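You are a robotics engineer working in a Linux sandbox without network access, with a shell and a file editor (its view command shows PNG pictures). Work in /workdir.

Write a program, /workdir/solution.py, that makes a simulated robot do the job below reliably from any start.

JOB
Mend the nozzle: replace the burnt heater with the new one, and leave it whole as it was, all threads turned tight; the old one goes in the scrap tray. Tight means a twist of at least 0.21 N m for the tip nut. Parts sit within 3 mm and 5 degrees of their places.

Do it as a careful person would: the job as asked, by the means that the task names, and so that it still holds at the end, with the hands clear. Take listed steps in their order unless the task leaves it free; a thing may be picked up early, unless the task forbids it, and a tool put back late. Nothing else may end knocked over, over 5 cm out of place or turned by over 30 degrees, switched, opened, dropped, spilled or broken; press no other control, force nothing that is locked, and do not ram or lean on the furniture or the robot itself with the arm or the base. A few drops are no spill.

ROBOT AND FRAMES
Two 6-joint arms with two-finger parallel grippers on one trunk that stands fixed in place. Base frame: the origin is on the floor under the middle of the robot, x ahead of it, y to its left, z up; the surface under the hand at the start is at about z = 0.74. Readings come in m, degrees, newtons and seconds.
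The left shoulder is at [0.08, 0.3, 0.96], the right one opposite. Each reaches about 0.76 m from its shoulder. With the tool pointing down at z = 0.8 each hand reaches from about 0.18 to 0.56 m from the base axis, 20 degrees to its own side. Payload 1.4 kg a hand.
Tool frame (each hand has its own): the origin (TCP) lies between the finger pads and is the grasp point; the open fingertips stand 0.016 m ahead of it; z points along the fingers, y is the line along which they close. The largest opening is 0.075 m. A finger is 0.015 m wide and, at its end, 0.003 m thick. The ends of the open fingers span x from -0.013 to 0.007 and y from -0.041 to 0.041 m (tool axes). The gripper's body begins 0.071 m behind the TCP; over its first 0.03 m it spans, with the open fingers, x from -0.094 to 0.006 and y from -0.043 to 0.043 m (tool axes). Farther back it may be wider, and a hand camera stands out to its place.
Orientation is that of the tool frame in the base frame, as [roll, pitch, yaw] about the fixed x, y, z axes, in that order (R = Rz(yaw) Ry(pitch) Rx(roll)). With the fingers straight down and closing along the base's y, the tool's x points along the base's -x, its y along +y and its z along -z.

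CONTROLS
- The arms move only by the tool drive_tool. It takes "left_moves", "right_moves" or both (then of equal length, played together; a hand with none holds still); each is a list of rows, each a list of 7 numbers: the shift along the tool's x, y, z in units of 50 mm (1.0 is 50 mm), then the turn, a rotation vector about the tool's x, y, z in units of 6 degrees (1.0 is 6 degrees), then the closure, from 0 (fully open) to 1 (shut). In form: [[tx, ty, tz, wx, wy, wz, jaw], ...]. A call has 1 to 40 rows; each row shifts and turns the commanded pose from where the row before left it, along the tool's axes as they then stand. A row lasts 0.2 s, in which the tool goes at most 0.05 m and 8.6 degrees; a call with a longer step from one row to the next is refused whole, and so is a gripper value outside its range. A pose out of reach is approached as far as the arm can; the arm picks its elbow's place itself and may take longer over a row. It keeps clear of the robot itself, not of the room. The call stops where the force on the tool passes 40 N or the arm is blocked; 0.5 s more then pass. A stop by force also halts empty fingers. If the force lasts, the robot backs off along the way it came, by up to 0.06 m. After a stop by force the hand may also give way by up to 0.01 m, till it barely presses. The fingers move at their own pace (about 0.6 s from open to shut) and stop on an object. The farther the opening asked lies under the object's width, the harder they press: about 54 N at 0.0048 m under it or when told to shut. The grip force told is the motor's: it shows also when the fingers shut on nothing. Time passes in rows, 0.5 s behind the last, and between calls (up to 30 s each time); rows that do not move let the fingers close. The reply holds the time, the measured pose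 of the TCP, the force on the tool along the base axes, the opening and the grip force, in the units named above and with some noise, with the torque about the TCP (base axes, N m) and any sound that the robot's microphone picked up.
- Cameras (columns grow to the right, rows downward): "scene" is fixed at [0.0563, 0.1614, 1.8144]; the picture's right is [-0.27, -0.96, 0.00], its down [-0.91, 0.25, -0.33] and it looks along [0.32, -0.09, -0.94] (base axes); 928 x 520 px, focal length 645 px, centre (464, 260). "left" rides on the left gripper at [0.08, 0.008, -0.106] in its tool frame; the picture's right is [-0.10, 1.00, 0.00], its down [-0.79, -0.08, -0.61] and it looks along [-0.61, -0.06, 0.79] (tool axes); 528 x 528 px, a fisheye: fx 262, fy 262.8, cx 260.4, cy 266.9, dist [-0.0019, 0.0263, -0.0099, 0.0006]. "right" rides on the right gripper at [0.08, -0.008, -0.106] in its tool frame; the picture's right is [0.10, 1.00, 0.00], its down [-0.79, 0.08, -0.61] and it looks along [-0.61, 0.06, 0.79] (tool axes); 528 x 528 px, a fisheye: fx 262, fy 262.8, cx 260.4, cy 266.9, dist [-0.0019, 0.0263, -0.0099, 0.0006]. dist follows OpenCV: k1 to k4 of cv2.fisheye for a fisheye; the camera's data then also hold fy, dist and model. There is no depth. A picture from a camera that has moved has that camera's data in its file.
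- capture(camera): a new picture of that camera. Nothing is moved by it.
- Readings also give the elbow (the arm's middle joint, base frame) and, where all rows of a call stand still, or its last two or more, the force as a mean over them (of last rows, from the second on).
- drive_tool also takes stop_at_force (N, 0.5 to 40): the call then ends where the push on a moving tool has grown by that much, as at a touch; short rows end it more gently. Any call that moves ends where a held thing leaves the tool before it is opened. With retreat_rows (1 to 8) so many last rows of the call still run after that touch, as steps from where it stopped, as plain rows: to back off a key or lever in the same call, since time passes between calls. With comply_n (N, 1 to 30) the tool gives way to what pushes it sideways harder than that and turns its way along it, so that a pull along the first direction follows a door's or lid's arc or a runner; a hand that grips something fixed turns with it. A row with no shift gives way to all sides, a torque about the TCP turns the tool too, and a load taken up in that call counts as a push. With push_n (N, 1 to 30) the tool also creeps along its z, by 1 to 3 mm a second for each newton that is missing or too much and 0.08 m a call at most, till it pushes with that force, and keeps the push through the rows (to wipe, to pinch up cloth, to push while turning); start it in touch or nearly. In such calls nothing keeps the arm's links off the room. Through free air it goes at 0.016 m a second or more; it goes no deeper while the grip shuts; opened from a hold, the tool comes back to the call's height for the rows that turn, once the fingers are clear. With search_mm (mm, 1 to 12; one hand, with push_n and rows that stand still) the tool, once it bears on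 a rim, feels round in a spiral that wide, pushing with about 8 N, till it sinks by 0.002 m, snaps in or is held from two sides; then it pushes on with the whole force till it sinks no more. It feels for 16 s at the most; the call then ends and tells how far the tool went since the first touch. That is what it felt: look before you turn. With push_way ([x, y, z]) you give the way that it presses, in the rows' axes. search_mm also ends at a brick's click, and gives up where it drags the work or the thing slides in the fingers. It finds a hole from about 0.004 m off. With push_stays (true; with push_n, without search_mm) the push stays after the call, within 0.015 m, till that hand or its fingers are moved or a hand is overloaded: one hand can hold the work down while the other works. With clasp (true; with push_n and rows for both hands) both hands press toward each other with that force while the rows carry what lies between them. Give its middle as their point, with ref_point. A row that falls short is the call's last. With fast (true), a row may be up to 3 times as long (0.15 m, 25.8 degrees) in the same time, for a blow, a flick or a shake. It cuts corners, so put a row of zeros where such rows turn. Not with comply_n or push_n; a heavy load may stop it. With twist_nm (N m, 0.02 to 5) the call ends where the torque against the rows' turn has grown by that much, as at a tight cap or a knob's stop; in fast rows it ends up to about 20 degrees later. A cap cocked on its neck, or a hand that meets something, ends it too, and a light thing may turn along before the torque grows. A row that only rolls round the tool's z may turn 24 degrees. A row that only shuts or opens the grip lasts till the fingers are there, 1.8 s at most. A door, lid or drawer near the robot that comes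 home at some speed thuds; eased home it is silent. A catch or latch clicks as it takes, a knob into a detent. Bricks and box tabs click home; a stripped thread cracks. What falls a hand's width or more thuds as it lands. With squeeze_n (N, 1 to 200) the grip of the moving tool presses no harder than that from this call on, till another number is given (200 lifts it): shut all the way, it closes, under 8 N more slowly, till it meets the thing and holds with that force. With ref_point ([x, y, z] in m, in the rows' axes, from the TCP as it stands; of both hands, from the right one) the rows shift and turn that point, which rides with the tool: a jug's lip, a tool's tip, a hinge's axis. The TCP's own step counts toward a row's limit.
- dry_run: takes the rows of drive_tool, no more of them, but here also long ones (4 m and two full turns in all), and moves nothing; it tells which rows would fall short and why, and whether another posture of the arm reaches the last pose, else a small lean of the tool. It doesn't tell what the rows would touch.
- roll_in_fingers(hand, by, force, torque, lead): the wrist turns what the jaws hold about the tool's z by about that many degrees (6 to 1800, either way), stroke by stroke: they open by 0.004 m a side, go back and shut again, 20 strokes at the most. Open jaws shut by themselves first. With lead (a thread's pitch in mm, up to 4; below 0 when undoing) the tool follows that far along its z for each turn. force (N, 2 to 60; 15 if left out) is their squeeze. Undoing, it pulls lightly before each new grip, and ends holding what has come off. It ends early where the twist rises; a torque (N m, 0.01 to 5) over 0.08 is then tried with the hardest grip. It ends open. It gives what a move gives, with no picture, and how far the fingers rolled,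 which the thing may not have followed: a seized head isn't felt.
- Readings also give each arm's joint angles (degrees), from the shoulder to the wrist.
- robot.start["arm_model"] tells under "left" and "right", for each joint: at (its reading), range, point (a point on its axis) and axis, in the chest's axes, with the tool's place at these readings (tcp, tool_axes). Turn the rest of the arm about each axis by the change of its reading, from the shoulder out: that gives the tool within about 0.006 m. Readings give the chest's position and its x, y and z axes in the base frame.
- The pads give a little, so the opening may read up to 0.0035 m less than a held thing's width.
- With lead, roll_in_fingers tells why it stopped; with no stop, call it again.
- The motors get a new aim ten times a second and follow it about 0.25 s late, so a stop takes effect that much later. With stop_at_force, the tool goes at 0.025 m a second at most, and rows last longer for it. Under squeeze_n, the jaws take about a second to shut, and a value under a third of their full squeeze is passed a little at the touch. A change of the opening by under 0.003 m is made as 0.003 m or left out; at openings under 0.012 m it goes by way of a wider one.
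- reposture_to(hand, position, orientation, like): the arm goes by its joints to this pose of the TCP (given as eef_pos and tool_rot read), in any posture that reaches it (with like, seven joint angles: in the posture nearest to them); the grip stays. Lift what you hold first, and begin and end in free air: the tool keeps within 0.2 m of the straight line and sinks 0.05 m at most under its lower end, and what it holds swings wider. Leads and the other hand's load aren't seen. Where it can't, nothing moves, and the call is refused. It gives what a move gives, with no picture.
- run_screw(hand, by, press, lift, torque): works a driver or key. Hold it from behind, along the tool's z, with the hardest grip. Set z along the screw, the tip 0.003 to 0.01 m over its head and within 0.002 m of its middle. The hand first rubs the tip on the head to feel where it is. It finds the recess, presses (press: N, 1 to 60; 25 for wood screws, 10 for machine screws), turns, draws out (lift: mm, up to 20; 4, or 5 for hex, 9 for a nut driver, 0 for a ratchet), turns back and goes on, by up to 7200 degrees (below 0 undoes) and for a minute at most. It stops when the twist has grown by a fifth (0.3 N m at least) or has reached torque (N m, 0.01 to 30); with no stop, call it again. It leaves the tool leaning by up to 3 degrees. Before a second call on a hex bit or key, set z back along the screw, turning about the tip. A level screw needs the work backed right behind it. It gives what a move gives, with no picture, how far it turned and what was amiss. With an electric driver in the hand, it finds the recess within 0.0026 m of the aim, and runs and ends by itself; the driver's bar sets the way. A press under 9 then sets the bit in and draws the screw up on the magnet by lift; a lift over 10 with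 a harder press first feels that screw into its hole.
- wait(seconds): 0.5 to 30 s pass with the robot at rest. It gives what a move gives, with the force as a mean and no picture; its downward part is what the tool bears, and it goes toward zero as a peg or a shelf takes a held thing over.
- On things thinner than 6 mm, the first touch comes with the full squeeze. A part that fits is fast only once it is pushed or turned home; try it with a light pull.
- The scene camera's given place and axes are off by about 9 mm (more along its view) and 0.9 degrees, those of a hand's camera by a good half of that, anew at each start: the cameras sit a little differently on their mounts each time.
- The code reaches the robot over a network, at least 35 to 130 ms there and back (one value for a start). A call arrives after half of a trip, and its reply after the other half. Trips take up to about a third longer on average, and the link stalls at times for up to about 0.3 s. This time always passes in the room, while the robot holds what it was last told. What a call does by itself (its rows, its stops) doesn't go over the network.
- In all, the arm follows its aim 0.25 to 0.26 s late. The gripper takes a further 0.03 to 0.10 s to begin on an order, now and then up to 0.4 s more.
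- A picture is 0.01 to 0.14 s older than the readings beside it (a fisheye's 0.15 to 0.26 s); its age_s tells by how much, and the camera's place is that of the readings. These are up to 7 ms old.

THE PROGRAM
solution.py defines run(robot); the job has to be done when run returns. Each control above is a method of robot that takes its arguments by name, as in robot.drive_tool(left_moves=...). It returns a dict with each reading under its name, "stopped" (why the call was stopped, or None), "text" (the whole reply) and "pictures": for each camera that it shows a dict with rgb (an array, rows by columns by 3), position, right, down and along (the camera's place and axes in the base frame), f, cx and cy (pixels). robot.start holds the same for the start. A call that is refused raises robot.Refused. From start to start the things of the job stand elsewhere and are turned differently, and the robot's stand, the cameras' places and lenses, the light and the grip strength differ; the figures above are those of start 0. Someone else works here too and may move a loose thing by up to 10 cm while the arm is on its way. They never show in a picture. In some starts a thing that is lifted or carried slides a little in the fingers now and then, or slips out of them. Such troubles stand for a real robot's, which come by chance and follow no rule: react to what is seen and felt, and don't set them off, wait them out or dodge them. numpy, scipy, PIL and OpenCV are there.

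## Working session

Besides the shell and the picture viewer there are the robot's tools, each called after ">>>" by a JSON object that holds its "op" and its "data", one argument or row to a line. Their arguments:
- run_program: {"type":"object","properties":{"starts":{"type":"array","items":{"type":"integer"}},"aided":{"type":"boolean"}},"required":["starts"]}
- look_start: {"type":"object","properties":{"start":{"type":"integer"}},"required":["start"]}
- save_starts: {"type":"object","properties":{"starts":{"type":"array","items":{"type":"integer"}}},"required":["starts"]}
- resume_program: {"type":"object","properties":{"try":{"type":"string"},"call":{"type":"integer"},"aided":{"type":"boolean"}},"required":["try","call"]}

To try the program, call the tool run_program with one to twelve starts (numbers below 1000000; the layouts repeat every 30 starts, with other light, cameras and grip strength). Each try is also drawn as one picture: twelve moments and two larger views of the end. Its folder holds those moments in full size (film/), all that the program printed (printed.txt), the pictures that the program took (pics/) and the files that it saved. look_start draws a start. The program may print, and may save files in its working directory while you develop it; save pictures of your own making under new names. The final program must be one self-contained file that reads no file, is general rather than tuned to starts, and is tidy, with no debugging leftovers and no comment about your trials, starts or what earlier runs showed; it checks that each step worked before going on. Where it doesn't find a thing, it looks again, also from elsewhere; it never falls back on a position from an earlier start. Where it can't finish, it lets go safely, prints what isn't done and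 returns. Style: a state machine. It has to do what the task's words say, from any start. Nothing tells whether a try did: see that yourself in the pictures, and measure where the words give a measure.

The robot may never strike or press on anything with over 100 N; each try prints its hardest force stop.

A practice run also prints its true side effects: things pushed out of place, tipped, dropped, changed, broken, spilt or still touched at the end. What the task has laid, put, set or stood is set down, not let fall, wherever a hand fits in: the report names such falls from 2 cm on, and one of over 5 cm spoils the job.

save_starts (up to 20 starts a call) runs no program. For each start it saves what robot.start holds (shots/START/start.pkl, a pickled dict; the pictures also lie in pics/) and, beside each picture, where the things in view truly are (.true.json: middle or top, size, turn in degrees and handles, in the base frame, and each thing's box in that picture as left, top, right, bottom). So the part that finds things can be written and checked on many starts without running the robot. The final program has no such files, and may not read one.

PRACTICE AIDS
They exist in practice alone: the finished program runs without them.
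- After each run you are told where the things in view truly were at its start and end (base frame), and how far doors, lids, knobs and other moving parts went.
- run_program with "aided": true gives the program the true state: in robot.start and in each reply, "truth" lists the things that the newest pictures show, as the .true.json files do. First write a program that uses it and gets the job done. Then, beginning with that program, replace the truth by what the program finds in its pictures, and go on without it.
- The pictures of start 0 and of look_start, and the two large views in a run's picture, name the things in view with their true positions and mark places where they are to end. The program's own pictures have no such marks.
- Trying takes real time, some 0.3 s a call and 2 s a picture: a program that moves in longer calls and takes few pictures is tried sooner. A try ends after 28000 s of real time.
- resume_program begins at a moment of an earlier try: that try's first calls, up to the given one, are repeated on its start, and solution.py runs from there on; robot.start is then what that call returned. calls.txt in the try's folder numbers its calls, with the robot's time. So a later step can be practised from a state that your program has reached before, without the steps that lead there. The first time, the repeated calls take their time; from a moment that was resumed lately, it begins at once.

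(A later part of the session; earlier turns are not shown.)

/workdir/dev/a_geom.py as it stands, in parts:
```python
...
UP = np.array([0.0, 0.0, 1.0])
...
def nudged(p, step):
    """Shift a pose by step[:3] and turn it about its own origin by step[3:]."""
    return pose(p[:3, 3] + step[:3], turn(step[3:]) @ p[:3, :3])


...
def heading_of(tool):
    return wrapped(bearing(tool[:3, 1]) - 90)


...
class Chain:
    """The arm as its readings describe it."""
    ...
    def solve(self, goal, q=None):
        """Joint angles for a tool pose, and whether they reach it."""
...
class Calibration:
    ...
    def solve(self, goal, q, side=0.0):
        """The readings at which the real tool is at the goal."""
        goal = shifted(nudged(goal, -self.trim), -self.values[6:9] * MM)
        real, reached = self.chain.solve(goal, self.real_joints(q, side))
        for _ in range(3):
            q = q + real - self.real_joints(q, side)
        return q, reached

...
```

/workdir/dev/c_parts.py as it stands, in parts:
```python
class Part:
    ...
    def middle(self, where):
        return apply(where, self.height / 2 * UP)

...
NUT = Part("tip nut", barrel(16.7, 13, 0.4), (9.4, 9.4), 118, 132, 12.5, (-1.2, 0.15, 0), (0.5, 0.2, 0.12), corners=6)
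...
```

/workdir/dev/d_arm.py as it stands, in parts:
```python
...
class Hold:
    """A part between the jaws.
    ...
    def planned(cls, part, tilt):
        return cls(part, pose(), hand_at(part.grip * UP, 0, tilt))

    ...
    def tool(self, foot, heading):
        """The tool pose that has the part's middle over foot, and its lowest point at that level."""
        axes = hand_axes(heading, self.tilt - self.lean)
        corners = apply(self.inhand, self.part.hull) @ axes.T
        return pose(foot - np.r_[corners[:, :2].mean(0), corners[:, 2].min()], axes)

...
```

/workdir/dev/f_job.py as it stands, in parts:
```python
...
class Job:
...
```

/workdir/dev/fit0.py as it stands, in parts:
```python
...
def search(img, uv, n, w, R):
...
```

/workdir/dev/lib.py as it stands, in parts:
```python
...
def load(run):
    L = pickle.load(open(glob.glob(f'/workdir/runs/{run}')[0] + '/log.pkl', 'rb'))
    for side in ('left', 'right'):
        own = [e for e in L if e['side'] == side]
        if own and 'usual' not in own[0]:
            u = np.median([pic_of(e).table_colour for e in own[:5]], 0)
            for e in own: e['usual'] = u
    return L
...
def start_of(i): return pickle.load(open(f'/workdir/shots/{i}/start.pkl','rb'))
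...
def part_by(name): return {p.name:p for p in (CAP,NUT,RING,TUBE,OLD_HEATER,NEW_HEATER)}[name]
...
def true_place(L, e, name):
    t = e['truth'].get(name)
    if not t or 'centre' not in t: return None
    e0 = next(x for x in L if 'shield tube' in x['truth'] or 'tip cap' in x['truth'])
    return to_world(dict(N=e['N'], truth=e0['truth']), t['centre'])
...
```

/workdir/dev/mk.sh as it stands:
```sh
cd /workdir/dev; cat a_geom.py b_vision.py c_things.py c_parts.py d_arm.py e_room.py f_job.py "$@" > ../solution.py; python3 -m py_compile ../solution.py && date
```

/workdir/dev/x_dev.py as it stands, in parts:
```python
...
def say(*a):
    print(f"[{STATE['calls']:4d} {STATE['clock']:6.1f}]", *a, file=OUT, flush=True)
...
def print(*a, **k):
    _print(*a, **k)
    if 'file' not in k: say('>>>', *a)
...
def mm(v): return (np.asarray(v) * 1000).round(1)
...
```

```bash
cd /workdir/runs; cat > /workdir/dev/t9.py <<'E'
import re,sys,glob
for f in sys.argv[1:]:
    lines=open(f+'/dev.txt').read().split('\n')
    idx=[i for i,l in enumerate(lines) if '== pick_up part=tip cap' in l]
    if not idx: continue
    i=idx[0]; seg=lines[:i]
    j=max(k for k,l in enumerate(seg) if 'squeeze_n' in l)
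    out=[]
    for l in seg[j:]:
        m=re.search(r'hd=([-\d.]+) lag=\[(.*?)\].*Mz=([-\d.]+) gap=([\d.]+)',l)
        if m: out.append(f"{float(m[1]):.0f}:{m[3]}/{m[2].split()[-1]}/{m[4]}")
        m=re.search(r'true z=([\d.]+) yaw=([\d.]+)',l)
        if m: out.append(f"TRUE z={m[1]} yaw={float(m[2])-60:.0f}")
    print(f[-12:],' '.join(out[:2]),'...',' '.join(out[-9:-3]),out[-1])
E
python3 /workdir/dev/t9.py 023_start* 024_start*
```

```text
023_start3 35:-0.01/0.1/28.2 33:0.07/-0.8/28.2 ... -37:0.26/-2.7/28.2 -40:0.36/-3./28.2 -43:0.42/-3.2/28.2 -45:0.42/-3.8/28.2 -48:0.59/-4.4/28.5 -48:-0.02/-0.1/28.5 TRUE z=118.5 yaw=-21
023_start5 45:0.0/-0./28.4 43:0.03/-0.8/28.4 ... -25:0.23/-2.2/28.4 -27:0.27/-2.6/28.4 -31:0.31/-2.4/28.4 -33:0.39/-3.1/28.4 -35:0.51/-3.8/28.4 -35:0.01/-0.1/28.4 TRUE z=118.5 yaw=-1
023_start7 28:-0.04/-0./28.4 26:0.02/-0.7/28.4 ... -44:0.35/-2.5/28.4 -47:0.36/-3./28.4 -50:0.41/-3./28.4 -52:0.44/-3.5/28.4 -55:0.59/-3.9/28.4 -55:0.02/-0.2/28.4 TRUE z=118.5 yaw=-26
024_start1 27:-0.03/-0.1/28.4 25:0.02/-0.7/28.4 ... -61:0.24/-2.1/28.4 -64:0.31/-2.4/28.4 -66:0.39/-2.8/28.4 -69:0.47/-3./28.4 -71:0.51/-3.7/28.7 -71:0.06/-0.3/28.7 TRUE z=118.5 yaw=-37
024_start10 34:-0.05/-0.1/28.5 32:0.06/-0.8/28.5 ... -45:0.28/-2.3/28.5 -48:0.29/-2.5/28.5 -50:0.37/-2.8/28.5 -53:0.45/-3.4/28.5 -55:0.49/-4./28.5 -55:0.02/-0.1/28.5 TRUE z=118.5 yaw=-25
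024_start11 33:-0.02/-0.1/28.3 31:0.05/-0.6/28.3 ... -34:0.2/-1.9/28.3 -37:0.25/-2.2/28.3 -40:0.31/-2.1/28.3 -42:0.37/-2.9/28.3 -45:0.49/-3./28.3 -45:-0.02/-0.2/28.3 TRUE z=118.5 yaw=-18
024_start12 40:0.01/-0.1/28.4 38:0.0/-0.8/28.4 ... -33:0.24/-2.5/28.4 -35:0.36/-3./28.4 -38:0.46/-3.4/28.4 -41:0.44/-3.6/28.4 -43:0.55/-4./28.4 -43:0.01/-0.1/28.4 TRUE z=118.5 yaw=-13
024_start14 27:-0.04/-0./28.4 24:0.0/-0.7/28.4 ... -46:0.3/-2.3/28.4 -49:0.34/-2.8/28.4 -51:0.42/-3.2/28.4 -54:0.46/-3.9/28.4 -56:0.59/-4.4/28.4 -56:0.02/-0.2/28.4 TRUE z=118.5 yaw=-23
024_start18 34:-0.02/0./28.2 31:0.0/-0.6/28.2 ... -42:0.34/-3.1/28.2 -44:0.4/-3.3/28.2 -47:0.45/-3.7/28.2 -50:0.46/-3.7/28.2 -52:0.6/-4.4/28.5 -52:0.03/-0.1/28.5 TRUE z=118.5 yaw=-22
024_start2 28:-0.03/-0./28.0 26:0.06/-0.5/28.0 ... -42:0.22/-2./28.0 -45:0.35/-2.3/28.0 -48:0.35/-2.4/28.0 -50:0.35/-2.9/28.0 -52:0.52/-3.4/28.0 -52:0.0/-0.2/28.0 TRUE z=118.5 yaw=-20
024_start24 39:-0.04/-0.1/28.3 37:0.05/-0.9/28.3 ... -34:0.25/-2.2/28.3 -37:0.36/-2.7/28.3 -40:0.4/-3.1/28.3 -42:0.47/-3.6/28.3 -45:0.51/-4./28.3 -44:0.03/-0.2/28.3 TRUE z=118.5 yaw=-11
024_start4 31:-0.01/-0.1/28.5 29:0.06/-0.7/28.5 ... -39:0.23/-2.3/28.5 -41:0.34/-2.7/28.5 -44:0.36/-3.4/28.5 -46:0.43/-3.5/28.5 -49:0.5/-4.1/28.5 -49:0.0/-0./28.5 TRUE z=118.5 yaw=-15
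024_start6 34:-0.01/0./28.4 31:0.06/-0.6/28.4 ... -39:0.25/-2.4/28.4 -42:0.31/-2.6/28.4 -44:0.4/-3.3/28.4 -47:0.44/-3.5/28.4 -50:0.55/-4./28.6 -50:0.04/-0.1/28.6 TRUE z=118.5 yaw=-19
024_start9 33:0.01/0.1/28.4 30:0.05/-0.7/28.4 ... -40:0.21/-2.8/28.4 -43:0.35/-2.8/28.4 -45:0.42/-3./28.4 -48:0.4/-3.4/28.4 -50:0.53/-3.9/28.4 -50:0.05/-0.1/28.4 TRUE z=118.5 yaw=-16
```

```bash
cd /workdir/runs; grep -n 'Trouble' 024_start1/dev.txt | cut -c1-120; n=$(grep -n 'nut has left' 024_start1/dev.txt | head -1 | cut -d: -f1); sed -n "$((n-8)),$((n+50))p" 024_start1/dev.txt | grep -v '       [lr] n='| cut -c1-230;  n=$(grep -n 'tube stops' 024_start1/dev.txt | head -1 | cut -d: -f1); sed -n "$((n-62)),$((n-25))p" 024_start1/dev.txt | cut -c1-200
```

```text
403:[ 355  513.1] >>> Trouble: the shield tube stops 44 mm above its seat.
496:[ 440  613.6] >>> Trouble: the shield tube stops 45 mm above its seat.
631:[ 555  756.7] >>> Trouble: the tip nut has left the fingers.
[ 549  747.6]   spot tip nut r=0.025 -> True [463.4 223.8 738.7] axis=[ 0.01 -0.01  1.  ] err=[ 0.1  0.8 -0.8] truetilt=0 scores=[(0.79, 1), (0.79, 1), (0.78, 1), (0.66, 1)]
[ 554  753.4]   look#67 sighted=True trim=[ 0.5 -0.5 -0.1  0.2  0.2  0.1] held share=0.85 foot_in_tool=[ 4.4  0.  19. ] axis=[-0.357 -0.003 -0.934] lean=1.8 foot=[ -6.7 181.4  57.7] err=[ 0.4  0.9 -0.8] truetilt=1
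[ 554  753.4] == put_on part=tip nut arm=left stack=3 cpu=28
[ 555  756.7]    !! stopped in row 12 (left hand): the held thing left the tool; the commanded pose is now the measured one ['heard: thud', 'stopped in row 12 (left hand): the held thing left the tool; the commanded pose is now th
[ 555  756.7] >>> Trouble: the tip nut has left the fingers.
[ 555  756.7] == recover part=tip nut arm=left stack=3 cpu=28
[ 558  759.5] == seek part=tip nut arm=left stack=3 cpu=28
[ 560  761.5]   look#68 sighted=True trim=[-0.1  0.1  1.   0.1  0.1 -0. ]
[ 560  761.5]   spot tip nut r=0.3 -> True [346.7 168.4 738.3] axis=[-0. -0.  1.] err=[-1.1  1.3 -1.2] truetilt=180 scores=[(0.71, 1), (0.7, 1), (0.7, 1), (0.7, 1)]
[ 560  761.5] == pick_up part=tip nut arm=left stack=3 cpu=29
[ 563  766.8]   look#69 sighted=True trim=[ 0.4  2.9 -0.3  0.1  0.1 -0.3]
[ 563  766.8]   spot tip nut r=0.025 -> True [348.3 168.9 737.7] axis=[-0.  0.  1.] err=[ 0.5  1.8 -1.8] truetilt=180 scores=[(0.77, 1), (0.77, 1), (0.77, 1), (0.36, 1)]
[ 565  768.5]   look#70 sighted=False trim=[ 0.4  2.9 -0.3  0.1  0.1 -0.3]
[ 565  768.5]   spot tip nut r=0.025 -> True [348.4 168.7 737.6] axis=[0.01 0.   1.  ] err=[ 0.7  1.6 -1.9] truetilt=180 scores=[(0.72, 1), (0.7, 1), (0.69, 1), (0.43, 1)]
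[ 573  777.2]   look#71 sighted=True trim=[ 0.2  3.3 -1.5  0.1  0.  -0.2] held share=0.81 foot_in_tool=[ 4.4 -0.1 18.1] axis=[-0.349  0.001 -0.937] lean=0.9 foot=[-120.5  126.8   59.5] err=[ 0.1  2.2 -2. ] truetilt=180
[ 573  777.2] == put_on part=tip nut arm=left stack=3 cpu=30
[ 575  783.4]   look#72 sighted=True trim=[ 0.5 -0.2  0.3  0.1 -0.1  0. ] held share=0.84 foot_in_tool=[ 4.5 -0.1 18.1] axis=[-0.352  0.005 -0.936] lean=0.2 foot=[  1.5  -1.2 173.4] err=[ 0.6 -0.1 -1.1] truetilt=180
[ 578  785.5]   look#73 sighted=True trim=[ 0.7 -0.5 -1.3  0.2  0.1  0. ] held share=0.88 foot_in_tool=[ 4.4 -0.1 18.2] axis=[-0.351  0.007 -0.936] lean=0.6 foot=[ -0.5  -0.4 155.1] err=[ 0.5 -0.4 -1.4] truetilt=180
[ 586  794.8] == start_nut part=tip nut arm=left stack=3 cpu=30
[ 590  799.8] == tighten part=tip nut arm=left stack=4 cpu=31
[ 591  799.8]   look#74 sighted=True trim=[-0.6 -0.3 -0.3 -0.4  0.4  0. ]
[ 591  799.8]   on_post tip nut at [ -0.1  -0.1 125.7] yaw=27.8 lean=0.6 score=0.62 None
[ 594  803.0]   look#75 sighted=True trim=[-0.1  0.2  0.5  0.5 -0.1 -0.1]
[ 594  803.0]   on_post tip nut at [  0.2   0.4 126. ] yaw=27.8 lean=0.4 score=0.67 None
[ 295  444.6]       l n=3 grip=[-107.7  214.9   34.1] hd=-7.9 lag=[-0.1  0.8  0.2 -0.4  0.3 -0.1] F=[-0.  1.  1.] Mz=0.0 gap=60.7 
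[ 296  445.5]       l n=1 grip=[-108.2  215.5   32.6] hd=-8.0 lag=[-0.1  0.7 -0.6 -0.2  0.4 -0.3] F=[-1.  0.  0.] Mz=0.02 gap=60.7 
[ 297  446.5]       l n=1 grip=[-105.6  215.1   34.5] hd=-7.9 lag=[-0.  -0.7 -0.4 -0.2  0.2 -0.2] F=[-0. -0. -1.] Mz=0.01 gap=60.7 
[ 298  447.3]       l n=1 grip=[-106.   214.9   34.2] hd=-7.9 lag=[ 0.  -0.  -0.1 -0.   0.1  0. ] F=[-0.  0. -0.] Mz=-0.05 gap=60.7 
[ 299  449.0]       l n=0 grip=[-106.1  214.9   34.1] hd=-8.0 lag=[ 0.1 -0.  -0.1  0.   0.1  0. ] F=[-1.  0. -1.] Mz=-0.01 gap=36.6 {'squeeze_n': 40}
[ 300  450.6]       l n=4 foot=[-111.5  215.7   60. ] hd=-8.0 lag=[-0.1 -1.1 -0.9  0.3  0.   0. ] F=[ 0.  0. -2.] Mz=-0.01 gap=36.6 
[ 301  450.6]   look#41 sighted=False trim=[-0.5  0.  -1.4  0.1 -0.1  0. ] held share=0.82 foot_in_tool=[12.5  0.  39.5] axis=[-0.353 -0.001 -0.936] lean=1.7 foot=[-111.3  215.8   60.2] err=[-1.2  0.5
[ 301  450.6] == put_on part=shield tube arm=left stack=1 cpu=16
[ 302  457.3]       l n=28 foot=[ -1.3   2.4 168.4] hd=-32.1 lag=[ 0.4  0.5 -1.   0.5  0.1  0. ] F=[-2.  2. -2.] Mz=-0.01 gap=36.3 
[ 303  457.3]   look#42 sighted=True trim=[ 1.7 -1.4  0.2  0.4  0.5  0.1] held share=0.78 foot_in_tool=[13.   0.1 40.5] axis=[-0.345 -0.004 -0.939] lean=0.9 foot=[  0.1   1.3 168.9] err=[ 1.3 -0.9 -0.
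[ 304  458.6]       l n=1 foot=[ -3.6   3.1 150.3] hd=-32.0 lag=[ 0.3 -1.8  0.  -0.7  0.5 -0.1] F=[ 2. -0. -1.] Mz=0.03 gap=36.3 
[ 305  459.6]       l n=1 foot=[ -2.5   1.3 153.6] hd=-32.3 lag=[ 0.3 -1.7  0.1 -0.9  0.3 -0.2] F=[ 2. -0. -1.] Mz=0.02 gap=36.3 
[ 306  460.5]       l n=1 foot=[ -0.5   0.8 155.8] hd=-32.1 lag=[ 0.1 -1.4 -1.  -0.5  0.3  0.1] F=[ 0.  1. -2.] Mz=0.01 gap=36.3 
[ 307  461.5]       l n=1 foot=[ -0.7  -0.1 159.5] hd=-32.3 lag=[-0.  -1.5 -0.5 -0.  -0.4 -0.2] F=[ 1. -0. -2.] Mz=-0.02 gap=36.3 
[ 308  461.5]   look#43 sighted=True trim=[ 3.  -2.5 -0.6  0.7  1.   0.1] held share=0.79 foot_in_tool=[13.2  0.1 40.3] axis=[-0.345 -0.003 -0.939] lean=1.0 foot=[  0.2  -0.9 158.7] err=[ 2.5 -1.2 -0.
[ 309  464.6]       l n=9 foot=[ -1.8   1.  104. ] hd=-32.1 lag=[ 0.  -0.7  1.  -1.2  0.  -0.1] F=[ 2. -2.  4.] Mz=-0.02 gap=36.3 
[ 310  465.6]       l n=1 foot=[ -1.8   0.6 104.4] hd=-32.5 lag=[-0.1 -1.   0.5 -0.7 -0.4 -0.1] F=[ 3. -2.  1.] Mz=0.02 gap=36.3 
[ 311  466.6]       l n=1 foot=[ -1.3   1.5 107.1] hd=-31.9 lag=[-0.1 -1.2 -0.4  0.1  0.4  0. ] F=[ 1. -1. -0.] Mz=0.01 gap=36.3 
[ 312  467.5]       l n=1 foot=[ -1.7   1.1 107.5] hd=-32.2 lag=[-0.  -1.5 -0.1 -0.8 -0.4 -0.3] F=[ 0. -1. -0.] Mz=0.0 gap=36.3 
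[ 313  468.5]       l n=1 foot=[ -1.    1.5 106.5] hd=-32.1 lag=[-0.  -1.4  0.2 -0.9  0.3 -0.2] F=[ 2. -1. -1.] Mz=0.02 gap=36.3 
[ 314  469.4]       l n=1 foot=[ -1.2   0.8 106.7] hd=-32.2 lag=[-0.  -1.4 -0.6 -0.9 -0.4 -0.1] F=[ 1. -1. -2.] Mz=0.03 gap=36.3 
[ 315  470.4]       l n=1 foot=[ -1.    1.1 108. ] hd=-32.1 lag=[ 0.  -1.4 -0.6 -0.5  0.5 -0.1] F=[-1. -0. -1.] Mz=0.01 gap=36.3 
[ 316  471.5]       l n=2 foot=[ -1.8   1.2 103.6] hd=-32.2 lag=[ 0.   0.3  0.4 -0.9  0.1 -0.1] F=[ 1. -1.  4.] Mz=-0.01 gap=36.3 
[ 317  472.7]       l n=2 foot=[ -1.7   1.1 103.2] hd=-32.2 lag=[ 0.1  0.5  1.2 -1.7  0.3 -0. ] F=[1. 0. 5.] Mz=-0.02 gap=36.3 
[ 318  473.8]       l n=2 foot=[ -1.7   1.1 102.9] hd=-32.1 lag=[ 0.   1.   1.6 -2.4  0.3 -0. ] F=[-0.  0.  7.] Mz=0.01 gap=36.3 
[ 319  474.8]       l n=1 foot=[ -1.8   1.6 105.4] hd=-32.1 lag=[ 0.1 -0.8 -0.7  0.3  0.3 -0.2] F=[ 1.  0. -2.] Mz=0.01 gap=36.3 
[ 320  475.8]       l n=1 foot=[ -1.4   0.9 107.8] hd=-32.1 lag=[ 0.1 -0.8 -0.7 -0.2  0.2 -0.2] F=[-0.  0. -3.] Mz=-0.02 gap=36.3 
[ 321  476.7]       l n=1 foot=[ -1.5   1.7 105.8] hd=-32.3 lag=[ 0.2 -0.5  0.2 -0.5  0.4 -0.1] F=[ 1. -1. -1.] Mz=0.0 gap=36.3 
[ 322  477.7]       l n=1 foot=[ -0.7   1.1 105.9] hd=-31.9 lag=[ 0.1 -0.9 -0.4 -0.7  0.2  0.1] F=[ 0. -0. -0.] Mz=-0.03 gap=36.3 
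[ 323  478.6]       l n=1 foot=[  0.4  -0.7 106.6] hd=-32.2 lag=[ 0.1 -1.  -0.6 -0.3 -0.3 -0.3] F=[ 1. -1. -2.] Mz=0.01 gap=36.3 
[ 324  479.8]       l n=2 foot=[ -1.3   0.8 103.2] hd=-32.2 lag=[ 0.1  0.4  0.7 -1.   0.5 -0. ] F=[ 0. -0.  2.] Mz=0.0 gap=36.3 
[ 325  480.9]       l n=2 foot=[ -1.    0.6 103.2] hd=-32.2 lag=[ 0.1  0.6  1.3 -1.6  0.4  0.1] F=[ 1. -1.  6.] Mz=0.01 gap=36.3 
[ 326  482.3]       l n=3 foot=[ -0.8   0.5 102.3] hd=-32.2 lag=[ 0.1  1.1  1.6 -2.2  0.3  0. ] F=[-0.  1.  6.] Mz=-0.01 gap=36.3 
[ 327  483.2]       l n=1 foot=[ -2.1   1.4 105.1] hd=-32.3 lag=[ 0.1  0.7 -0.7 -0.1  0.6  0.1] F=[-2.  1. -2.] Mz=0.03 gap=36.3 
[ 328  484.2]       l n=1 foot=[  0.4   0.2 107.9] hd=-32.0 lag=[ 0.1 -0.7 -0.5 -1.   0.5  0.2] F=[-3.  2. -2.] Mz=-0.04 gap=36.3 
[ 329  485.4]       l n=2 foot=[ -0.8   1.1 103.6] hd=-32.0 lag=[ 0.   0.2  0.5 -1.1 -0.1 -0.4] F=[ 0.  1. -0.] Mz=-0.03 gap=36.3 
[ 330  486.5]       l n=2 foot=[ -0.7   0.9 103.1] hd=-32.2 lag=[ 0.1  0.7  1.1 -1.7 -0.1 -0.2] F=[-0.  0.  5.] Mz=-0.05 gap=36.3 
[ 331  487.7]       l n=2 foot=[ -0.6   0.9 102.3] hd=-32.1 lag=[ 0.   1.   1.5 -2.3  0.  -0.1] F=[-1.  0.  6.] Mz=-0.01 gap=36.3 
```

```bash
cd /workdir/dev; cat > t8.py <<'E'
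from lib import *
import re, collections
rows=collections.defaultdict(list)
for run in sorted(glob.glob('/workdir/runs/02[34]_*')):
    name=run.split('/')[-1]; L=load(name); txt=open(run+'/dev.txt').read()
    for k,e in enumerate(L):
        if e['tag']=='put_on' and e['hold'] and e['ok'] and e['hold'][0] in e['truth']:
            m=re.search(rf'look#{k} sighted=True trim=\[(.*?)\]',txt); trim=np.array(m[1].split(),float)*[1e-3,1e-3,1e-3,1,1,1]
            part=part_by(e['hold'][0]); t=true_place(L,e,part.name)
            errs=[(part.middle(nudged(e['tool'],-f*trim)@e['hold'][1])-t)*1000 for f in (0,.5,1)]
            z=(e['tool']@e['hold'][1])[2,3]-.74
            rows[part.name,'high' if z>.164 else 'low'].append((np.array(errs),name,k))
for key in sorted(rows):
    E=np.array([r[0] for r in rows[key]]); d=np.linalg.norm(E[:,:,:2],axis=2)
    print(key,len(E),'mean',E[:,0].mean(0).round(1),'rms',np.sqrt((d**2).mean(0)).round(2),'max',d.max(0).round(1), rows[key][d[:,0].argmax()][1:])
E
python3 t8.py
```

```text
('insulating ring', 'high') 14 mean [-1.1  0.7  0.3] rms [1.43 1.57 1.76] max [2.4 2.3 2.4] ('024_start24', 83)
('insulating ring', 'low') 14 mean [-1.   0.7  0.4] rms [1.64 1.58 1.69] max [2.4 2.2 2.5] ('024_start11', 49)
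('new heater', 'high') 12 mean [-0.2  0.1 -0.5] rms [0.78 0.91 1.19] max [1.3 1.5 2. ] ('024_start24', 71)
('new heater', 'low') 18 mean [ 0.  -0.1 -0.5] rms [1.17 0.91 0.96] max [4.  2.5 1.7] ('024_start1', 36)
('shield tube', 'high') 15 mean [-0.5  0.3 -0.2] rms [1.36 1.29 1.51] max [2.4 1.8 2.1] ('024_start1', 49)
('shield tube', 'low') 17 mean [-0.   0.2 -0.4] rms [1.76 1.3  1.34] max [3.3 1.8 1.9] ('024_start11', 43)
('tip cap', 'high') 14 mean [-2.3  1.3  0.9] rms [2.76 2.98 3.23] max [4.  4.2 4.6] ('024_start6', 68)
('tip cap', 'low') 14 mean [-2.2  1.3  0.9] rms [2.7  2.92 3.18] max [3.4 3.6 4. ] ('024_start18', 73)
('tip nut', 'high') 14 mean [ 0.2 -0.  -1.1] rms [0.65 0.66 0.78] max [1.2 1.  1.4] ('024_start11', 54)
('tip nut', 'low') 14 mean [ 0.3 -0.2 -1.1] rms [0.64 0.54 0.65] max [1.1 0.8 1. ] ('024_start11', 55)
```

```bash
cd /workdir/runs; n=$(grep -n "can't reach" 024_start21/dev.txt | head -1 | cut -d: -f1); sed -n "$((n-32)),$((n+45))p" 024_start21/dev.txt | sed 's/lag=\[[^]]*\]//; s/F=\[[^]]*\]//' | cut -c1-210
```

```text
[ 129  219.2]       l n=0 grip=[  0.4   1.4 136.1] hd=28.7   Mz=-0.05 gap=53.4 
[ 130  221.4]       l n=7 grip=[ -1.6  -2.1 138.3] hd=-91.9   Mz=0.05 gap=53.4 {'fast': True}
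[ 131  222.4]       l n=1 grip=[ -1.9  -1.8 137.3] hd=-91.8   Mz=-0.01 gap=53.4 
[ 132  223.7]       l n=0 grip=[ -0.4  -2.  137.5] hd=-91.9   Mz=0.02 gap=28.2 {'squeeze_n': 50}
[ 133  227.9]       l n=17 grip=[  0.4  -0.2 137.8] hd=28.7   Mz=-0.04 gap=28.2 
[ 134  228.9]       l n=0 grip=[  0.9   0.8 137.6] hd=28.7   Mz=0.05 gap=53.4 
[ 135  231.1]       l n=7 grip=[ -1.6  -2.2 138.6] hd=-91.8   Mz=0.02 gap=53.4 {'fast': True}
[ 136  231.1]   look#14 sighted=True trim=[-0.5 -0.8 -0.4  0.2  0.   0.2]
[ 136  231.1]   on_post tip nut at [ -0.3   0.  125.1] yaw=28.8 lean=0.6 score=0.65 true z=126.5 yaw=59.0 tilt=0
[ 137  232.3]       l n=1 grip=[  0.1  -1.2 135.9] hd=-91.2   Mz=-0.01 gap=53.4 
[ 138  233.3]       l n=1 grip=[  1.3   1.5 135.8] hd=-91.2   Mz=-0.03 gap=53.4 
[ 139  234.3]       l n=1 grip=[ -1.9   2.  136.3] hd=-91.1   Mz=0.03 gap=53.4 
[ 140  235.3]       l n=1 grip=[  1.9  -0.3 137.7] hd=-91.1   Mz=-0.05 gap=53.4 
[ 141  236.1]       l n=1 grip=[  3.1  -1.5 140.4] hd=-91.1   Mz=-0.02 gap=53.4 
[ 142  237.5]       l n=0 grip=[  0.1  -0.5 140.4] hd=-91.0   Mz=-0.06 gap=27.9 {'squeeze_n': 50}
[ 143  241.5]       l n=16 grip=[ -0.2  -0.7 140.6] hd=28.6   Mz=0.0 gap=27.9 
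[ 144  242.5]       l n=1 grip=[ -0.8  -1.2 141.1] hd=28.9   Mz=-0.01 gap=27.9 
[ 145  243.2]       l n=1 grip=[ -0.8  -1.9 141.1] hd=28.9   Mz=-0.05 gap=27.9 
[ 146  244.2]       l n=0 grip=[ -0.7  -1.7 141.2] hd=28.9   Mz=0.0 gap=53.0 
[ 147  246.4]       l n=7 grip=[ -1.8  -2.8 138.9] hd=-91.5   Mz=0.01 gap=53.0 {'fast': True}
[ 148  247.2]       l n=1 grip=[ -1.2  -3.1 140.6] hd=-91.4   Mz=-0.01 gap=53.0 
[ 149  248.8]       l n=0 grip=[ -0.8  -2.6 138.3] hd=-91.6   Mz=0.05 gap=28.2 {'squeeze_n': 50}
[ 150  253.0]       l n=17 grip=[  1.3   0.5 138.6] hd=28.7   Mz=-0.04 gap=28.2 
[ 151  254.0]       l n=1 grip=[  0.4   1.  139.2] hd=28.8   Mz=0.01 gap=28.2 
[ 152  254.7]       l n=1 grip=[  1.3   0.2 139.2] hd=28.8   Mz=0.0 gap=28.2 
[ 153  255.7]       l n=0 grip=[  0.8   0.6 138.2] hd=28.8   Mz=0.0 gap=53.4 
[ 154  257.9]       l n=7 grip=[ -1.3  -1.7 139.3] hd=-91.7   Mz=0.0 gap=53.4 {'fast': True}
[ 155  258.7]       l n=1 grip=[ -0.3  -1.8 141.3] hd=-91.6   Mz=-0.01 gap=53.4 
[ 156  260.1]       l n=0 grip=[ -0.3  -1.4 140.3] hd=-91.7   Mz=0.05 gap=28.2 {'squeeze_n': 50}
[ 157  264.3]       l n=17 grip=[  0.7   0.5 140.4] hd=29.3   Mz=0.0 gap=28.2 
[ 158  265.2]       l n=1 grip=[ -0.5  -0.  149.4] hd=29.0   Mz=0.0 gap=28.2 
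[ 158  265.2] == draw_off part=tip nut arm=left stack=4 cpu=6
[ 158  265.2] >>> Trouble: the left hand can't reach [0.471 0.05  0.934].
[ 158  265.2] == recover part=tip nut arm=left stack=4 cpu=6
[ 159  266.0]       l n=1 grip=[ -0.8  -0.1 150.5] hd=29.0   Mz=-0.01 gap=28.2 
[ 160  267.0]       l n=0 grip=[ -0.8   0.1 150.5] hd=29.0   Mz=-0.05 gap=53.0 
[ 161  268.4]       l n=3 grip=[ -1.5   0.2 178.7] hd=28.9   Mz=0.0 gap=53.0 
[ 161  268.4] == unscrew part=tip nut arm=left stack=4 cpu=6
[ 162  269.3]       l n=0 grip=[ -1.4   0.2 178.7] hd=28.9   Mz=0.01 gap=53.0 
[ 163  274.1]       l n=20 grip=[ -1.3  -1.  174.9] hd=-31.5   Mz=-0.01 gap=53.0 
[ 164  274.1]   look#15 sighted=True trim=[ 0.2  0.5 -0.7  0.1 -0.2 -0. ]
[ 164  274.1]   on_post tip nut at [ -0.   -0.1 125.5] yaw=27.8 lean=0.9 score=0.74 true z=127.5 yaw=58.0 tilt=0
[ 165  275.6]       l n=2 grip=[ -1.    0.6 134.7] hd=-31.6   Mz=0.02 gap=53.0 
[ 166  277.1]       l n=4 grip=[ -1.1   0.2 138.3] hd=-92.3   Mz=0.0 gap=53.0 {'fast': True}
[ 167  277.1]   look#16 sighted=True trim=[-0.5 -0.9 -0.   0.3 -0.1  0.3]
[ 167  277.1]   on_post tip nut at [ -0.5  -0.2 126.4] yaw=27.8 lean=0.6 score=0.71 true z=127.5 yaw=58.0 tilt=0
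[ 168  278.4]       l n=1 grip=[  0.3   1.1 140.1] hd=-92.3   Mz=-0.02 gap=53.0 
[ 169  279.1]       l n=1 grip=[  0.6   1.1 139.9] hd=-92.2   Mz=-0.03 gap=53.0 
[ 170  280.5]       l n=0 grip=[ -0.3   1.1 139.9] hd=-92.2   Mz=0.01 gap=28.2 {'squeeze_n': 50}
[ 171  283.1]    !! stopped in row 9 (left hand): the held thing left the tool; the commanded pose is now the measured one ['stopped in row 9 (left hand): the held thing left the tool; the commanded pose is now
[ 171  283.1] >>> Trouble: the left hand was stopped: stopped in row 9 (left hand): the held thing left the tool; the commanded pose is now the measured one.
[ 171  283.1] == recover part=tip nut arm=left stack=4 cpu=6
[ 172  283.9]       l n=1 grip=[-23.8  16.4 142.8] hd=-31.9   Mz=0.03 gap=0.0 
[ 173  284.9]       l n=0 grip=[-19.9  13.7 142.9] hd=-32.0   Mz=0.0 gap=52.7 
[ 174  286.5]       l n=4 grip=[-13.4  10.1 176.9] hd=-32.1   Mz=0.01 gap=52.7 
[ 174  286.5] == unscrew part=tip nut arm=left stack=4 cpu=6
[ 175  287.3]       l n=0 grip=[-13.4  10.  176.9] hd=-32.1   Mz=0.04 gap=52.7 
[ 176  288.3]       l n=1 grip=[  6.7  -1.3 181.1] hd=-31.0   Mz=-0.04 gap=52.7 
[ 177  288.3]   look#17 sighted=True trim=[-0.6  0.3 -0.6 -0.2 -0.2 -0.1]
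[ 177  288.3]   on_post tip nut at [  0.2   0.1 125.2] yaw=21.2 lean=0.7 score=0.74 true z=127.5 yaw=52.0 tilt=0
[ 178  289.9]       l n=3 grip=[  5.3  -1.4 136. ] hd=-31.4   Mz=-0.02 gap=52.7 
[ 179  291.5]       l n=4 grip=[  7.1  -5.3 139.6] hd=-98.9   Mz=0.0 gap=52.7 {'fast': True}
[ 180  291.5]   look#18 sighted=True trim=[-0.3 -0.7 -0.1  0.2 -0.1  0.1]
[ 180  291.5]   on_post tip nut at [ -0.5  -0.2 126.1] yaw=21.5 lean=0.4 score=0.66 true z=127.5 yaw=52.0 tilt=0
[ 181  292.7]       l n=1 grip=[  5.5  -3.8 140. ] hd=-98.7   Mz=0.0 gap=52.7 
[ 182  293.7]       l n=1 grip=[  2.3  -0.5 138.1] hd=-98.4   Mz=-0.01 gap=52.7 
[ 183  294.6]       l n=1 grip=[  0.6  -1.1 137.7] hd=-98.9   Mz=0.02 gap=52.7 
[ 184  295.4]       l n=1 grip=[  5.9  -4.2 138.7] hd=-98.8   Mz=0.01 gap=52.7 
[ 185  296.8]       l n=0 grip=[ -0.3  -2.3 137. ] hd=-98.6   Mz=0.03 gap=28.2 {'squeeze_n': 50}
[ 186  299.5]    !! stopped in row 9 (left hand): the held thing left the tool; the commanded pose is now the measured one ['stopped in row 9 (left hand): the held thing left the tool; the commanded pose is now
[ 186  299.5] >>> Trouble: the left hand was stopped: stopped in row 9 (left hand): the held thing left the tool; the commanded pose is now the measured one.
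[ 186  299.5] == recover part=tip nut arm=left stack=4 cpu=6
[ 187  300.2]       l n=1 grip=[ 20.2 -13.9 142.9] hd=-37.0   Mz=0.0 gap=0.0 
[ 188  301.4]       l n=0 grip=[ 20.2 -13.7 143. ] hd=-37.0   Mz=0.0 gap=53.0 
[ 189  303.0]       l n=4 grip=[ 18.3 -13.3 178.5] hd=-37.1   Mz=0.03 gap=53.0 
[ 189  303.0] == unscrew part=tip nut arm=left stack=4 cpu=6
[ 190  303.8]       l n=0 grip=[ 18.3 -13.3 178.5] hd=-37.1   Mz=-0.06 gap=53.0 
[ 191  305.2]       l n=3 grip=[ -0.6   1.3 178.6] hd=-31.2   Mz=-0.06 gap=53.0 
```

```bash
cd /workdir/runs; grep -E '^\[ (157|158|159|16[0-9]|17[0-9]|18[0-7]) ' 024_start21/dev.txt | grep ' n=' | cut -c1-150; cd ../dev; cat > t7.py <<'E'
from lib import *
exec(open('d_arm.py').read())
L=load('024_start21'); S=start_of(21); ch=Chain(S,'left'); print(ch.limits.T)
for k in (13,14,15,16,17,18):
    e=L[k]; t=e['tool']; print(k, 'tilt',round(math.degrees(math.acos(-t[2,2])),1), round(heading_of(t)), ch.solve(t)[0].round(1))
post=L[14]['N'][:3,3]
for tilt in (15,20,25):
  for h in (-92,-60,-32,0,29):
    print(tilt,h,[ch.solve(Hold.planned(NUT,tilt).tool(post+z*UP,h))[0].round(0)[2:5] for z in (.118,.151,.173)])
E
python3 t7.py
```

```text
[ 157  264.3]       l n=17 grip=[  0.7   0.5 140.4] hd=29.3 lag=[ 0.1  0.4  0.4 -0.2  1.1  0.1] F=[-3.  1.  1.] Mz=0.0 gap=28.2 
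[ 158  265.2]       l n=1 grip=[ -0.5  -0.  149.4] hd=29.0 lag=[ 0.3 -0.6 -0.1  0.1  0.8 -0.4] F=[-1.  1. -2.] Mz=0.0 gap=28.2 
[ 159  266.0]       l n=1 grip=[ -0.8  -0.1 150.5] hd=29.0 lag=[ 0.   0.2 -0.1  0.   0.1  0. ] F=[-1.  0. -2.] Mz=-0.01 gap=28.2 
[ 160  267.0]       l n=0 grip=[ -0.8   0.1 150.5] hd=29.0 lag=[ 0.   0.1  0.1 -0.2  0.   0. ] F=[-1.  1.  0.] Mz=-0.05 gap=53.0 
[ 161  268.4]       l n=3 grip=[ -1.5   0.2 178.7] hd=28.9 lag=[ 0.1  1.9 -2.2  1.5  0.1  0.1] F=[-2.  2. -1.] Mz=0.0 gap=53.0 
[ 162  269.3]       l n=0 grip=[ -1.4   0.2 178.7] hd=28.9 lag=[ 0.1  1.9 -2.1  1.5  0.1  0.1] F=[-3.  1. -0.] Mz=0.01 gap=53.0 
[ 163  274.1]       l n=20 grip=[ -1.3  -1.  174.9] hd=-31.5 lag=[-0.1 -0.8 -0.1 -0.1 -0.4 -0.2] F=[ 3. -2.  1.] Mz=-0.01 gap=53.0 
[ 165  275.6]       l n=2 grip=[ -1.    0.6 134.7] hd=-31.6 lag=[ 0.1 -0.8  0.7 -0.8  0.1  0. ] F=[ 1. -1.  0.] Mz=0.02 gap=53.0 
[ 166  277.1]       l n=4 grip=[ -1.1   0.2 138.3] hd=-92.3 lag=[-0.1  0.8 -0.5  0.1 -0.3 -0.1] F=[-3.  1. -1.] Mz=0.0 gap=53.0 {'fast': True}
[ 168  278.4]       l n=1 grip=[  0.3   1.1 140.1] hd=-92.3 lag=[-0.1 -0.7  0.6 -0.8 -0.1 -0.1] F=[-1. -0. -1.] Mz=-0.02 gap=53.0 
[ 169  279.1]       l n=1 grip=[  0.6   1.1 139.9] hd=-92.2 lag=[-0.   0.1 -0.3  0.3 -0.1 -0.1] F=[-1.  1. -1.] Mz=-0.03 gap=53.0 
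[ 170  280.5]       l n=0 grip=[ -0.3   1.1 139.9] hd=-92.2 lag=[-0.1  0.  -0.1 -0.1  0.1 -0.1] F=[-3.  1.  1.] Mz=0.01 gap=28.2 {'squeeze_n': 50}
[ 172  283.9]       l n=1 grip=[-23.8  16.4 142.8] hd=-31.9 lag=[ 0.  -0.1  0.3  0.4  0.  -0.1] F=[-1.  0.  0.] Mz=0.03 gap=0.0 
[ 173  284.9]       l n=0 grip=[-19.9  13.7 142.9] hd=-32.0 lag=[-0.   0.   0.   1.7  0.1 -0. ] F=[ 1. -1.  1.] Mz=0.0 gap=52.7 
[ 174  286.5]       l n=4 grip=[-13.4  10.1 176.9] hd=-32.1 lag=[ 0.1  0.7 -0.3  2.1  0.   0. ] F=[-3.  1. -1.] Mz=0.01 gap=52.7 
[ 175  287.3]       l n=0 grip=[-13.4  10.  176.9] hd=-32.1 lag=[ 0.1  0.9 -0.6  2.3  0.   0. ] F=[-2.  1. -0.] Mz=0.04 gap=52.7 
[ 176  288.3]       l n=1 grip=[  6.7  -1.3 181.1] hd=-31.0 lag=[ 0.4  0.8 -0.2  0.9  0.3  0.4] F=[-4.  2. -1.] Mz=-0.04 gap=52.7 
[ 178  289.9]       l n=3 grip=[  5.3  -1.4 136. ] hd=-31.4 lag=[ 0.5  0.9 -0.4  1.6  0.6  0.4] F=[-0.  0. -0.] Mz=-0.02 gap=52.7 
[ 179  291.5]       l n=4 grip=[  7.1  -5.3 139.6] hd=-98.9 lag=[ 0.1  0.8 -0.2  2.2 -0.3 -0.2] F=[-2.  2. -0.] Mz=0.0 gap=52.7 {'fast': True}
[ 181  292.7]       l n=1 grip=[  5.5  -3.8 140. ] hd=-98.7 lag=[-0.1 -1.4  1.9  1.3 -0.3 -0.1] F=[ 2. -1.  0.] Mz=0.0 gap=52.7 
[ 182  293.7]       l n=1 grip=[  2.3  -0.5 138.1] hd=-98.4 lag=[-0.  -1.5  1.3  1.3  0.3  0.2] F=[ 1.  0. -1.] Mz=-0.01 gap=52.7 
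[ 183  294.6]       l n=1 grip=[  0.6  -1.1 137.7] hd=-98.9 lag=[-0.  -1.3  0.8  1.4 -0.2  0.1] F=[ 2. -2.  0.] Mz=0.02 gap=52.7 
[ 184  295.4]       l n=1 grip=[  5.9  -4.2 138.7] hd=-98.8 lag=[-0.  -0.1  0.3  1.2 -0.  -0.1] F=[ 3. -1.  1.] Mz=0.01 gap=52.7 
[ 185  296.8]       l n=0 grip=[ -0.3  -2.3 137. ] hd=-98.6 lag=[-0.  -0.1  0.1 -0.   0.5 -0.3] F=[-3.  1. -0.] Mz=0.03 gap=28.2 {'squeeze_n': 50}
[ 187  300.2]       l n=1 grip=[ 20.2 -13.9 142.9] hd=-37.0 lag=[0. 0. 0. 0. 0. 0.] F=[ 0. -0. -1.] Mz=0.0 gap=0.0 
[[-148.  -88.    2.  -88.    2. -118.]
 [ 173.  118.  175.   88.  178.  118.]]
13 tilt 15.6 -91 [ 31.2  47.6  58.3  65.9  76.7 -59.4]
14 tilt 14.7 -92 [ 31.3  49.   55.4  68.4  77.1 -59.6]
15 tilt 14.9 -32 [31.2 45.4 53.9 65.8 89.9 -0.4]
16 tilt 14.8 -92 [ 31.2  48.9  55.3  68.7  76.9 -60. ]
17 tilt 16.9 -31 [30.7 44.7 54.  64.4 89.6 -0.6]
18 tilt 15.7 -99 [ 31.1  50.1  53.1  69.2  76.3 -66.9]
15 -92 [array([58., 66., 77.]), array([50., 74., 77.]), array([42., 80., 77.])]
15 -60 [array([62., 58., 83.]), array([55., 66., 83.]), array([49., 71., 83.])]
15 -32 [array([64., 56., 90.]), array([57., 63., 90.]), array([51., 69., 90.])]
15 0 [array([62., 59., 98.]), array([55., 66., 98.]), array([48., 72., 98.])]
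15 29 [array([ 58.,  66., 103.]), array([ 50.,  74., 103.]), array([ 42.,  80., 103.])]
20 -92 [array([63., 62., 72.]), array([56., 69., 72.]), array([50., 74., 72.])]
20 -60 [array([71., 50., 80.]), array([65., 57., 80.]), array([60., 62., 80.])]
20 -32 [array([74., 46., 90.]), array([68., 53., 90.]), array([63., 58., 90.])]
20 0 [array([ 71.,  50., 101.]), array([ 65.,  57., 101.]), array([ 60.,  62., 101.])]
20 29 [array([ 63.,  61., 108.]), array([ 56.,  69., 108.]), array([ 50.,  74., 108.])]
25 -92 [array([68., 57., 68.]), array([62., 64., 68.]), array([56., 70., 68.])]
25 -60 [array([80., 42., 77.]), array([74., 48., 77.]), array([70., 53., 77.])]
25 -32 [array([83., 37., 90.]), array([78., 44., 90.]), array([73., 48., 90.])]
25 0 [array([ 79.,  42., 103.]), array([ 74.,  49., 103.]), array([ 69.,  54., 103.])]
25 29 [array([ 68.,  57., 112.]), array([ 62.,  64., 112.]), array([ 57.,  69., 112.])]
```

```bash
cd /workdir/runs; grep -E '^\[ (19[2-9]|2[0-6][0-9]) ' 024_start21/dev.txt | grep -E 'on_post|gap=0.0|==|Trouble' | sed 's/F=\[[^]]*\]//' | cut -c1-150 | head -40; sed -n '168,173p' 024_start21/calls.txt; ls 024_start21 | grep -v cp_
```

```text
[ 192  305.2]   on_post tip nut at [ -0.   -0.2 125.2] yaw=22.8 lean=1.4 score=0.71 true z=127.5 yaw=54.0 tilt=0
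[ 195  308.4]   on_post tip nut at [ -0.   -0.4 126.5] yaw=23.2 lean=0.7 score=0.73 true z=127.5 yaw=54.0 tilt=0
[ 200  315.3] >>> Trouble: the left hand was stopped: stopped in row 9 (left hand): the held thing left the tool; the commanded pose is now the measur
[ 200  315.3] == recover part=tip nut arm=left stack=4 cpu=7
[ 201  316.1]       l n=1 grip=[-23.1  16.8 143.1] hd=-32.1 lag=[ 0.1  0.1 -0.3 -0.9 -0.   0.1]  Mz=0.02 gap=0.0 
[ 203  318.9] == unscrew part=tip nut arm=left stack=4 cpu=7
[ 206  320.9]   on_post tip nut at [  0.2  -0.2 125.2] yaw=20.3 lean=0.9 score=0.71 true z=127.5 yaw=50.0 tilt=0
[ 209  323.5]   on_post tip nut at [ -0.   -0.  126.1] yaw=19.8 lean=0.4 score=0.74 true z=127.5 yaw=50.0 tilt=0
[ 215  331.8] >>> Trouble: the left hand was stopped: stopped in row 10 (left hand): the held thing left the tool; the commanded pose is now the measu
[ 215  331.8] == recover part=tip nut arm=left stack=4 cpu=7
[ 216  332.6]       l n=1 grip=[ 22.4   5.8 145.4] hd=26.3 lag=[-0.   0.  -0.1  0.  -0.  -0.1]  Mz=0.01 gap=0.0 
[ 218  335.4] == unscrew part=tip nut arm=left stack=4 cpu=7
[ 221  341.7]   on_post tip nut at [ -0.2   0.1 125.3] yaw=21.6 lean=0.8 score=0.72 true z=127.5 yaw=52.0 tilt=0
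[ 224  344.7]   on_post tip nut at [ -0.2  -0.3 126.3] yaw=21.5 lean=0.5 score=0.73 true z=127.5 yaw=52.0 tilt=0
[ 229  351.8] >>> Trouble: the left hand was stopped: stopped in row 9 (left hand): the held thing left the tool; the commanded pose is now the measur
[ 229  351.8] == recover part=tip nut arm=left stack=4 cpu=8
[ 230  352.5]       l n=1 grip=[ 20.4 -14.9 143.8] hd=-33.8 lag=[-0.   0.  -0.  -0.2 -0.  -0. ]  Mz=0.02 gap=0.0 
[ 232  355.3] == unscrew part=tip nut arm=left stack=4 cpu=8
[ 235  357.3]   on_post tip nut at [ -0.   -0.1 125.5] yaw=22.3 lean=0.8 score=0.71 true z=127.5 yaw=52.0 tilt=0
[ 238  360.5]   on_post tip nut at [ -0.4  -0.1 126.2] yaw=21.9 lean=0.4 score=0.72 true z=127.5 yaw=52.0 tilt=0
[ 245  371.1] == draw_off part=tip nut arm=left stack=4 cpu=8
[ 247  372.8] == park part=tip nut arm=left stack=3 cpu=9
[ 260  395.6] == take_off part=insulating ring arm=left stack=3 cpu=10
[ 263  401.9]   on_post insulating ring at [ -0.7   0.4 108.1] yaw=60.0 lean=0.3 score=0.54 true z=108.0 yaw=30.0 tilt=0
168 278.4 s drive_tool
169 279.1 s drive_tool
170 280.5 s drive_tool
171 283.1 s drive_tool
172 283.9 s drive_tool
173 284.9 s drive_tool
calls.txt
dev.txt
film
film.png
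log.pkl
pics
printed.txt
solution.py
```

```bash
cd /workdir/dev; cat > x_t.py <<'E'
RESUME=('024_start21',161)
def swing(job, hold, level, heading, **options):
    arm = job.arm
    if options: return _swing(job, hold, level, heading, **options)
    for h in np.arange(arm.heading + 7.5, heading, 7.5):
        _swing(job, hold, level, h)
        t = arm.robot.capture(camera='left')['truth']; t = {x['name']: x for x in t}.get('tip nut')
        say('   nut', t and (mm(t['centre']), t['yaw'], t['tilt']))
    raise Halt
_swing = Job.swing; Job.swing = swing
STOP_AT = lambda job, name: name == 'recover'
FIRST = lambda job, name: job.unscrew
E
sh mk.sh x_dev.py x_t.py
```

```text
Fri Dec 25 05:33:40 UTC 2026
```

>>> {"op": "resume_program", "data": {
  "try": "024_start21",
  "call": 161,
  "aided": true
}}

```text
start 21: the program ran to its end; ended at 288 s after 20 calls; force stops 0; side effects: none; picture: runs/025_start21/film.png
truly, at the start (base frame, m): new heater middle [0.535, -0.039, 0.768], turned -121.0 degrees; shield tube middle [0.48, 0.05, 0.823], turned -90.0 degrees; insulating ring middle [0.48, 0.05, 0.853], turned -90.0 degrees; tip nut middle [0.48, 0.05, 0.865], turned -90.0 degrees; tip cap middle [0.48, 0.05, 0.881], turned -90.0 degrees; burnt heater middle [0.48, 0.05, 0.817], turned -90.0 degrees; scrap top [0.5, -0.23, 0.744], turned -90.0 degrees; scrap tray middle [0.5, -0.23, 0.754], turned -90.0 degrees; core middle [0.249, 0.03, 0.764], turned -78.0 degrees
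truly, at the end (base frame, m): new heater middle [0.535, -0.039, 0.768], turned -121.0 degrees; shield tube middle [0.48, 0.05, 0.823], turned -90.0 degrees; insulating ring middle [0.48, 0.05, 0.853], turned -90.0 degrees; tip nut middle [0.48, 0.05, 0.874], turned -14.0 degrees; tip cap middle [0.426, 0.189, 0.748], turned -76.0 degrees; burnt heater middle [0.48, 0.05, 0.817], turned -90.0 degrees; scrap top [0.5, -0.23, 0.744], turned -90.0 degrees; core middle [0.249, 0.03, 0.764], turned -78.0 degrees; scrap tray middle [0.5, -0.23, 0.754], turned -90.0 degrees; leaflet middle [0.799, 0.085, 0.873], turned -85.0 degrees
Trouble: the left hand was stopped: stopped in row 3 (left hand): the held thing left the tool; the commanded pose is now the measured one.
end recover clock 288.3 calls 181
```

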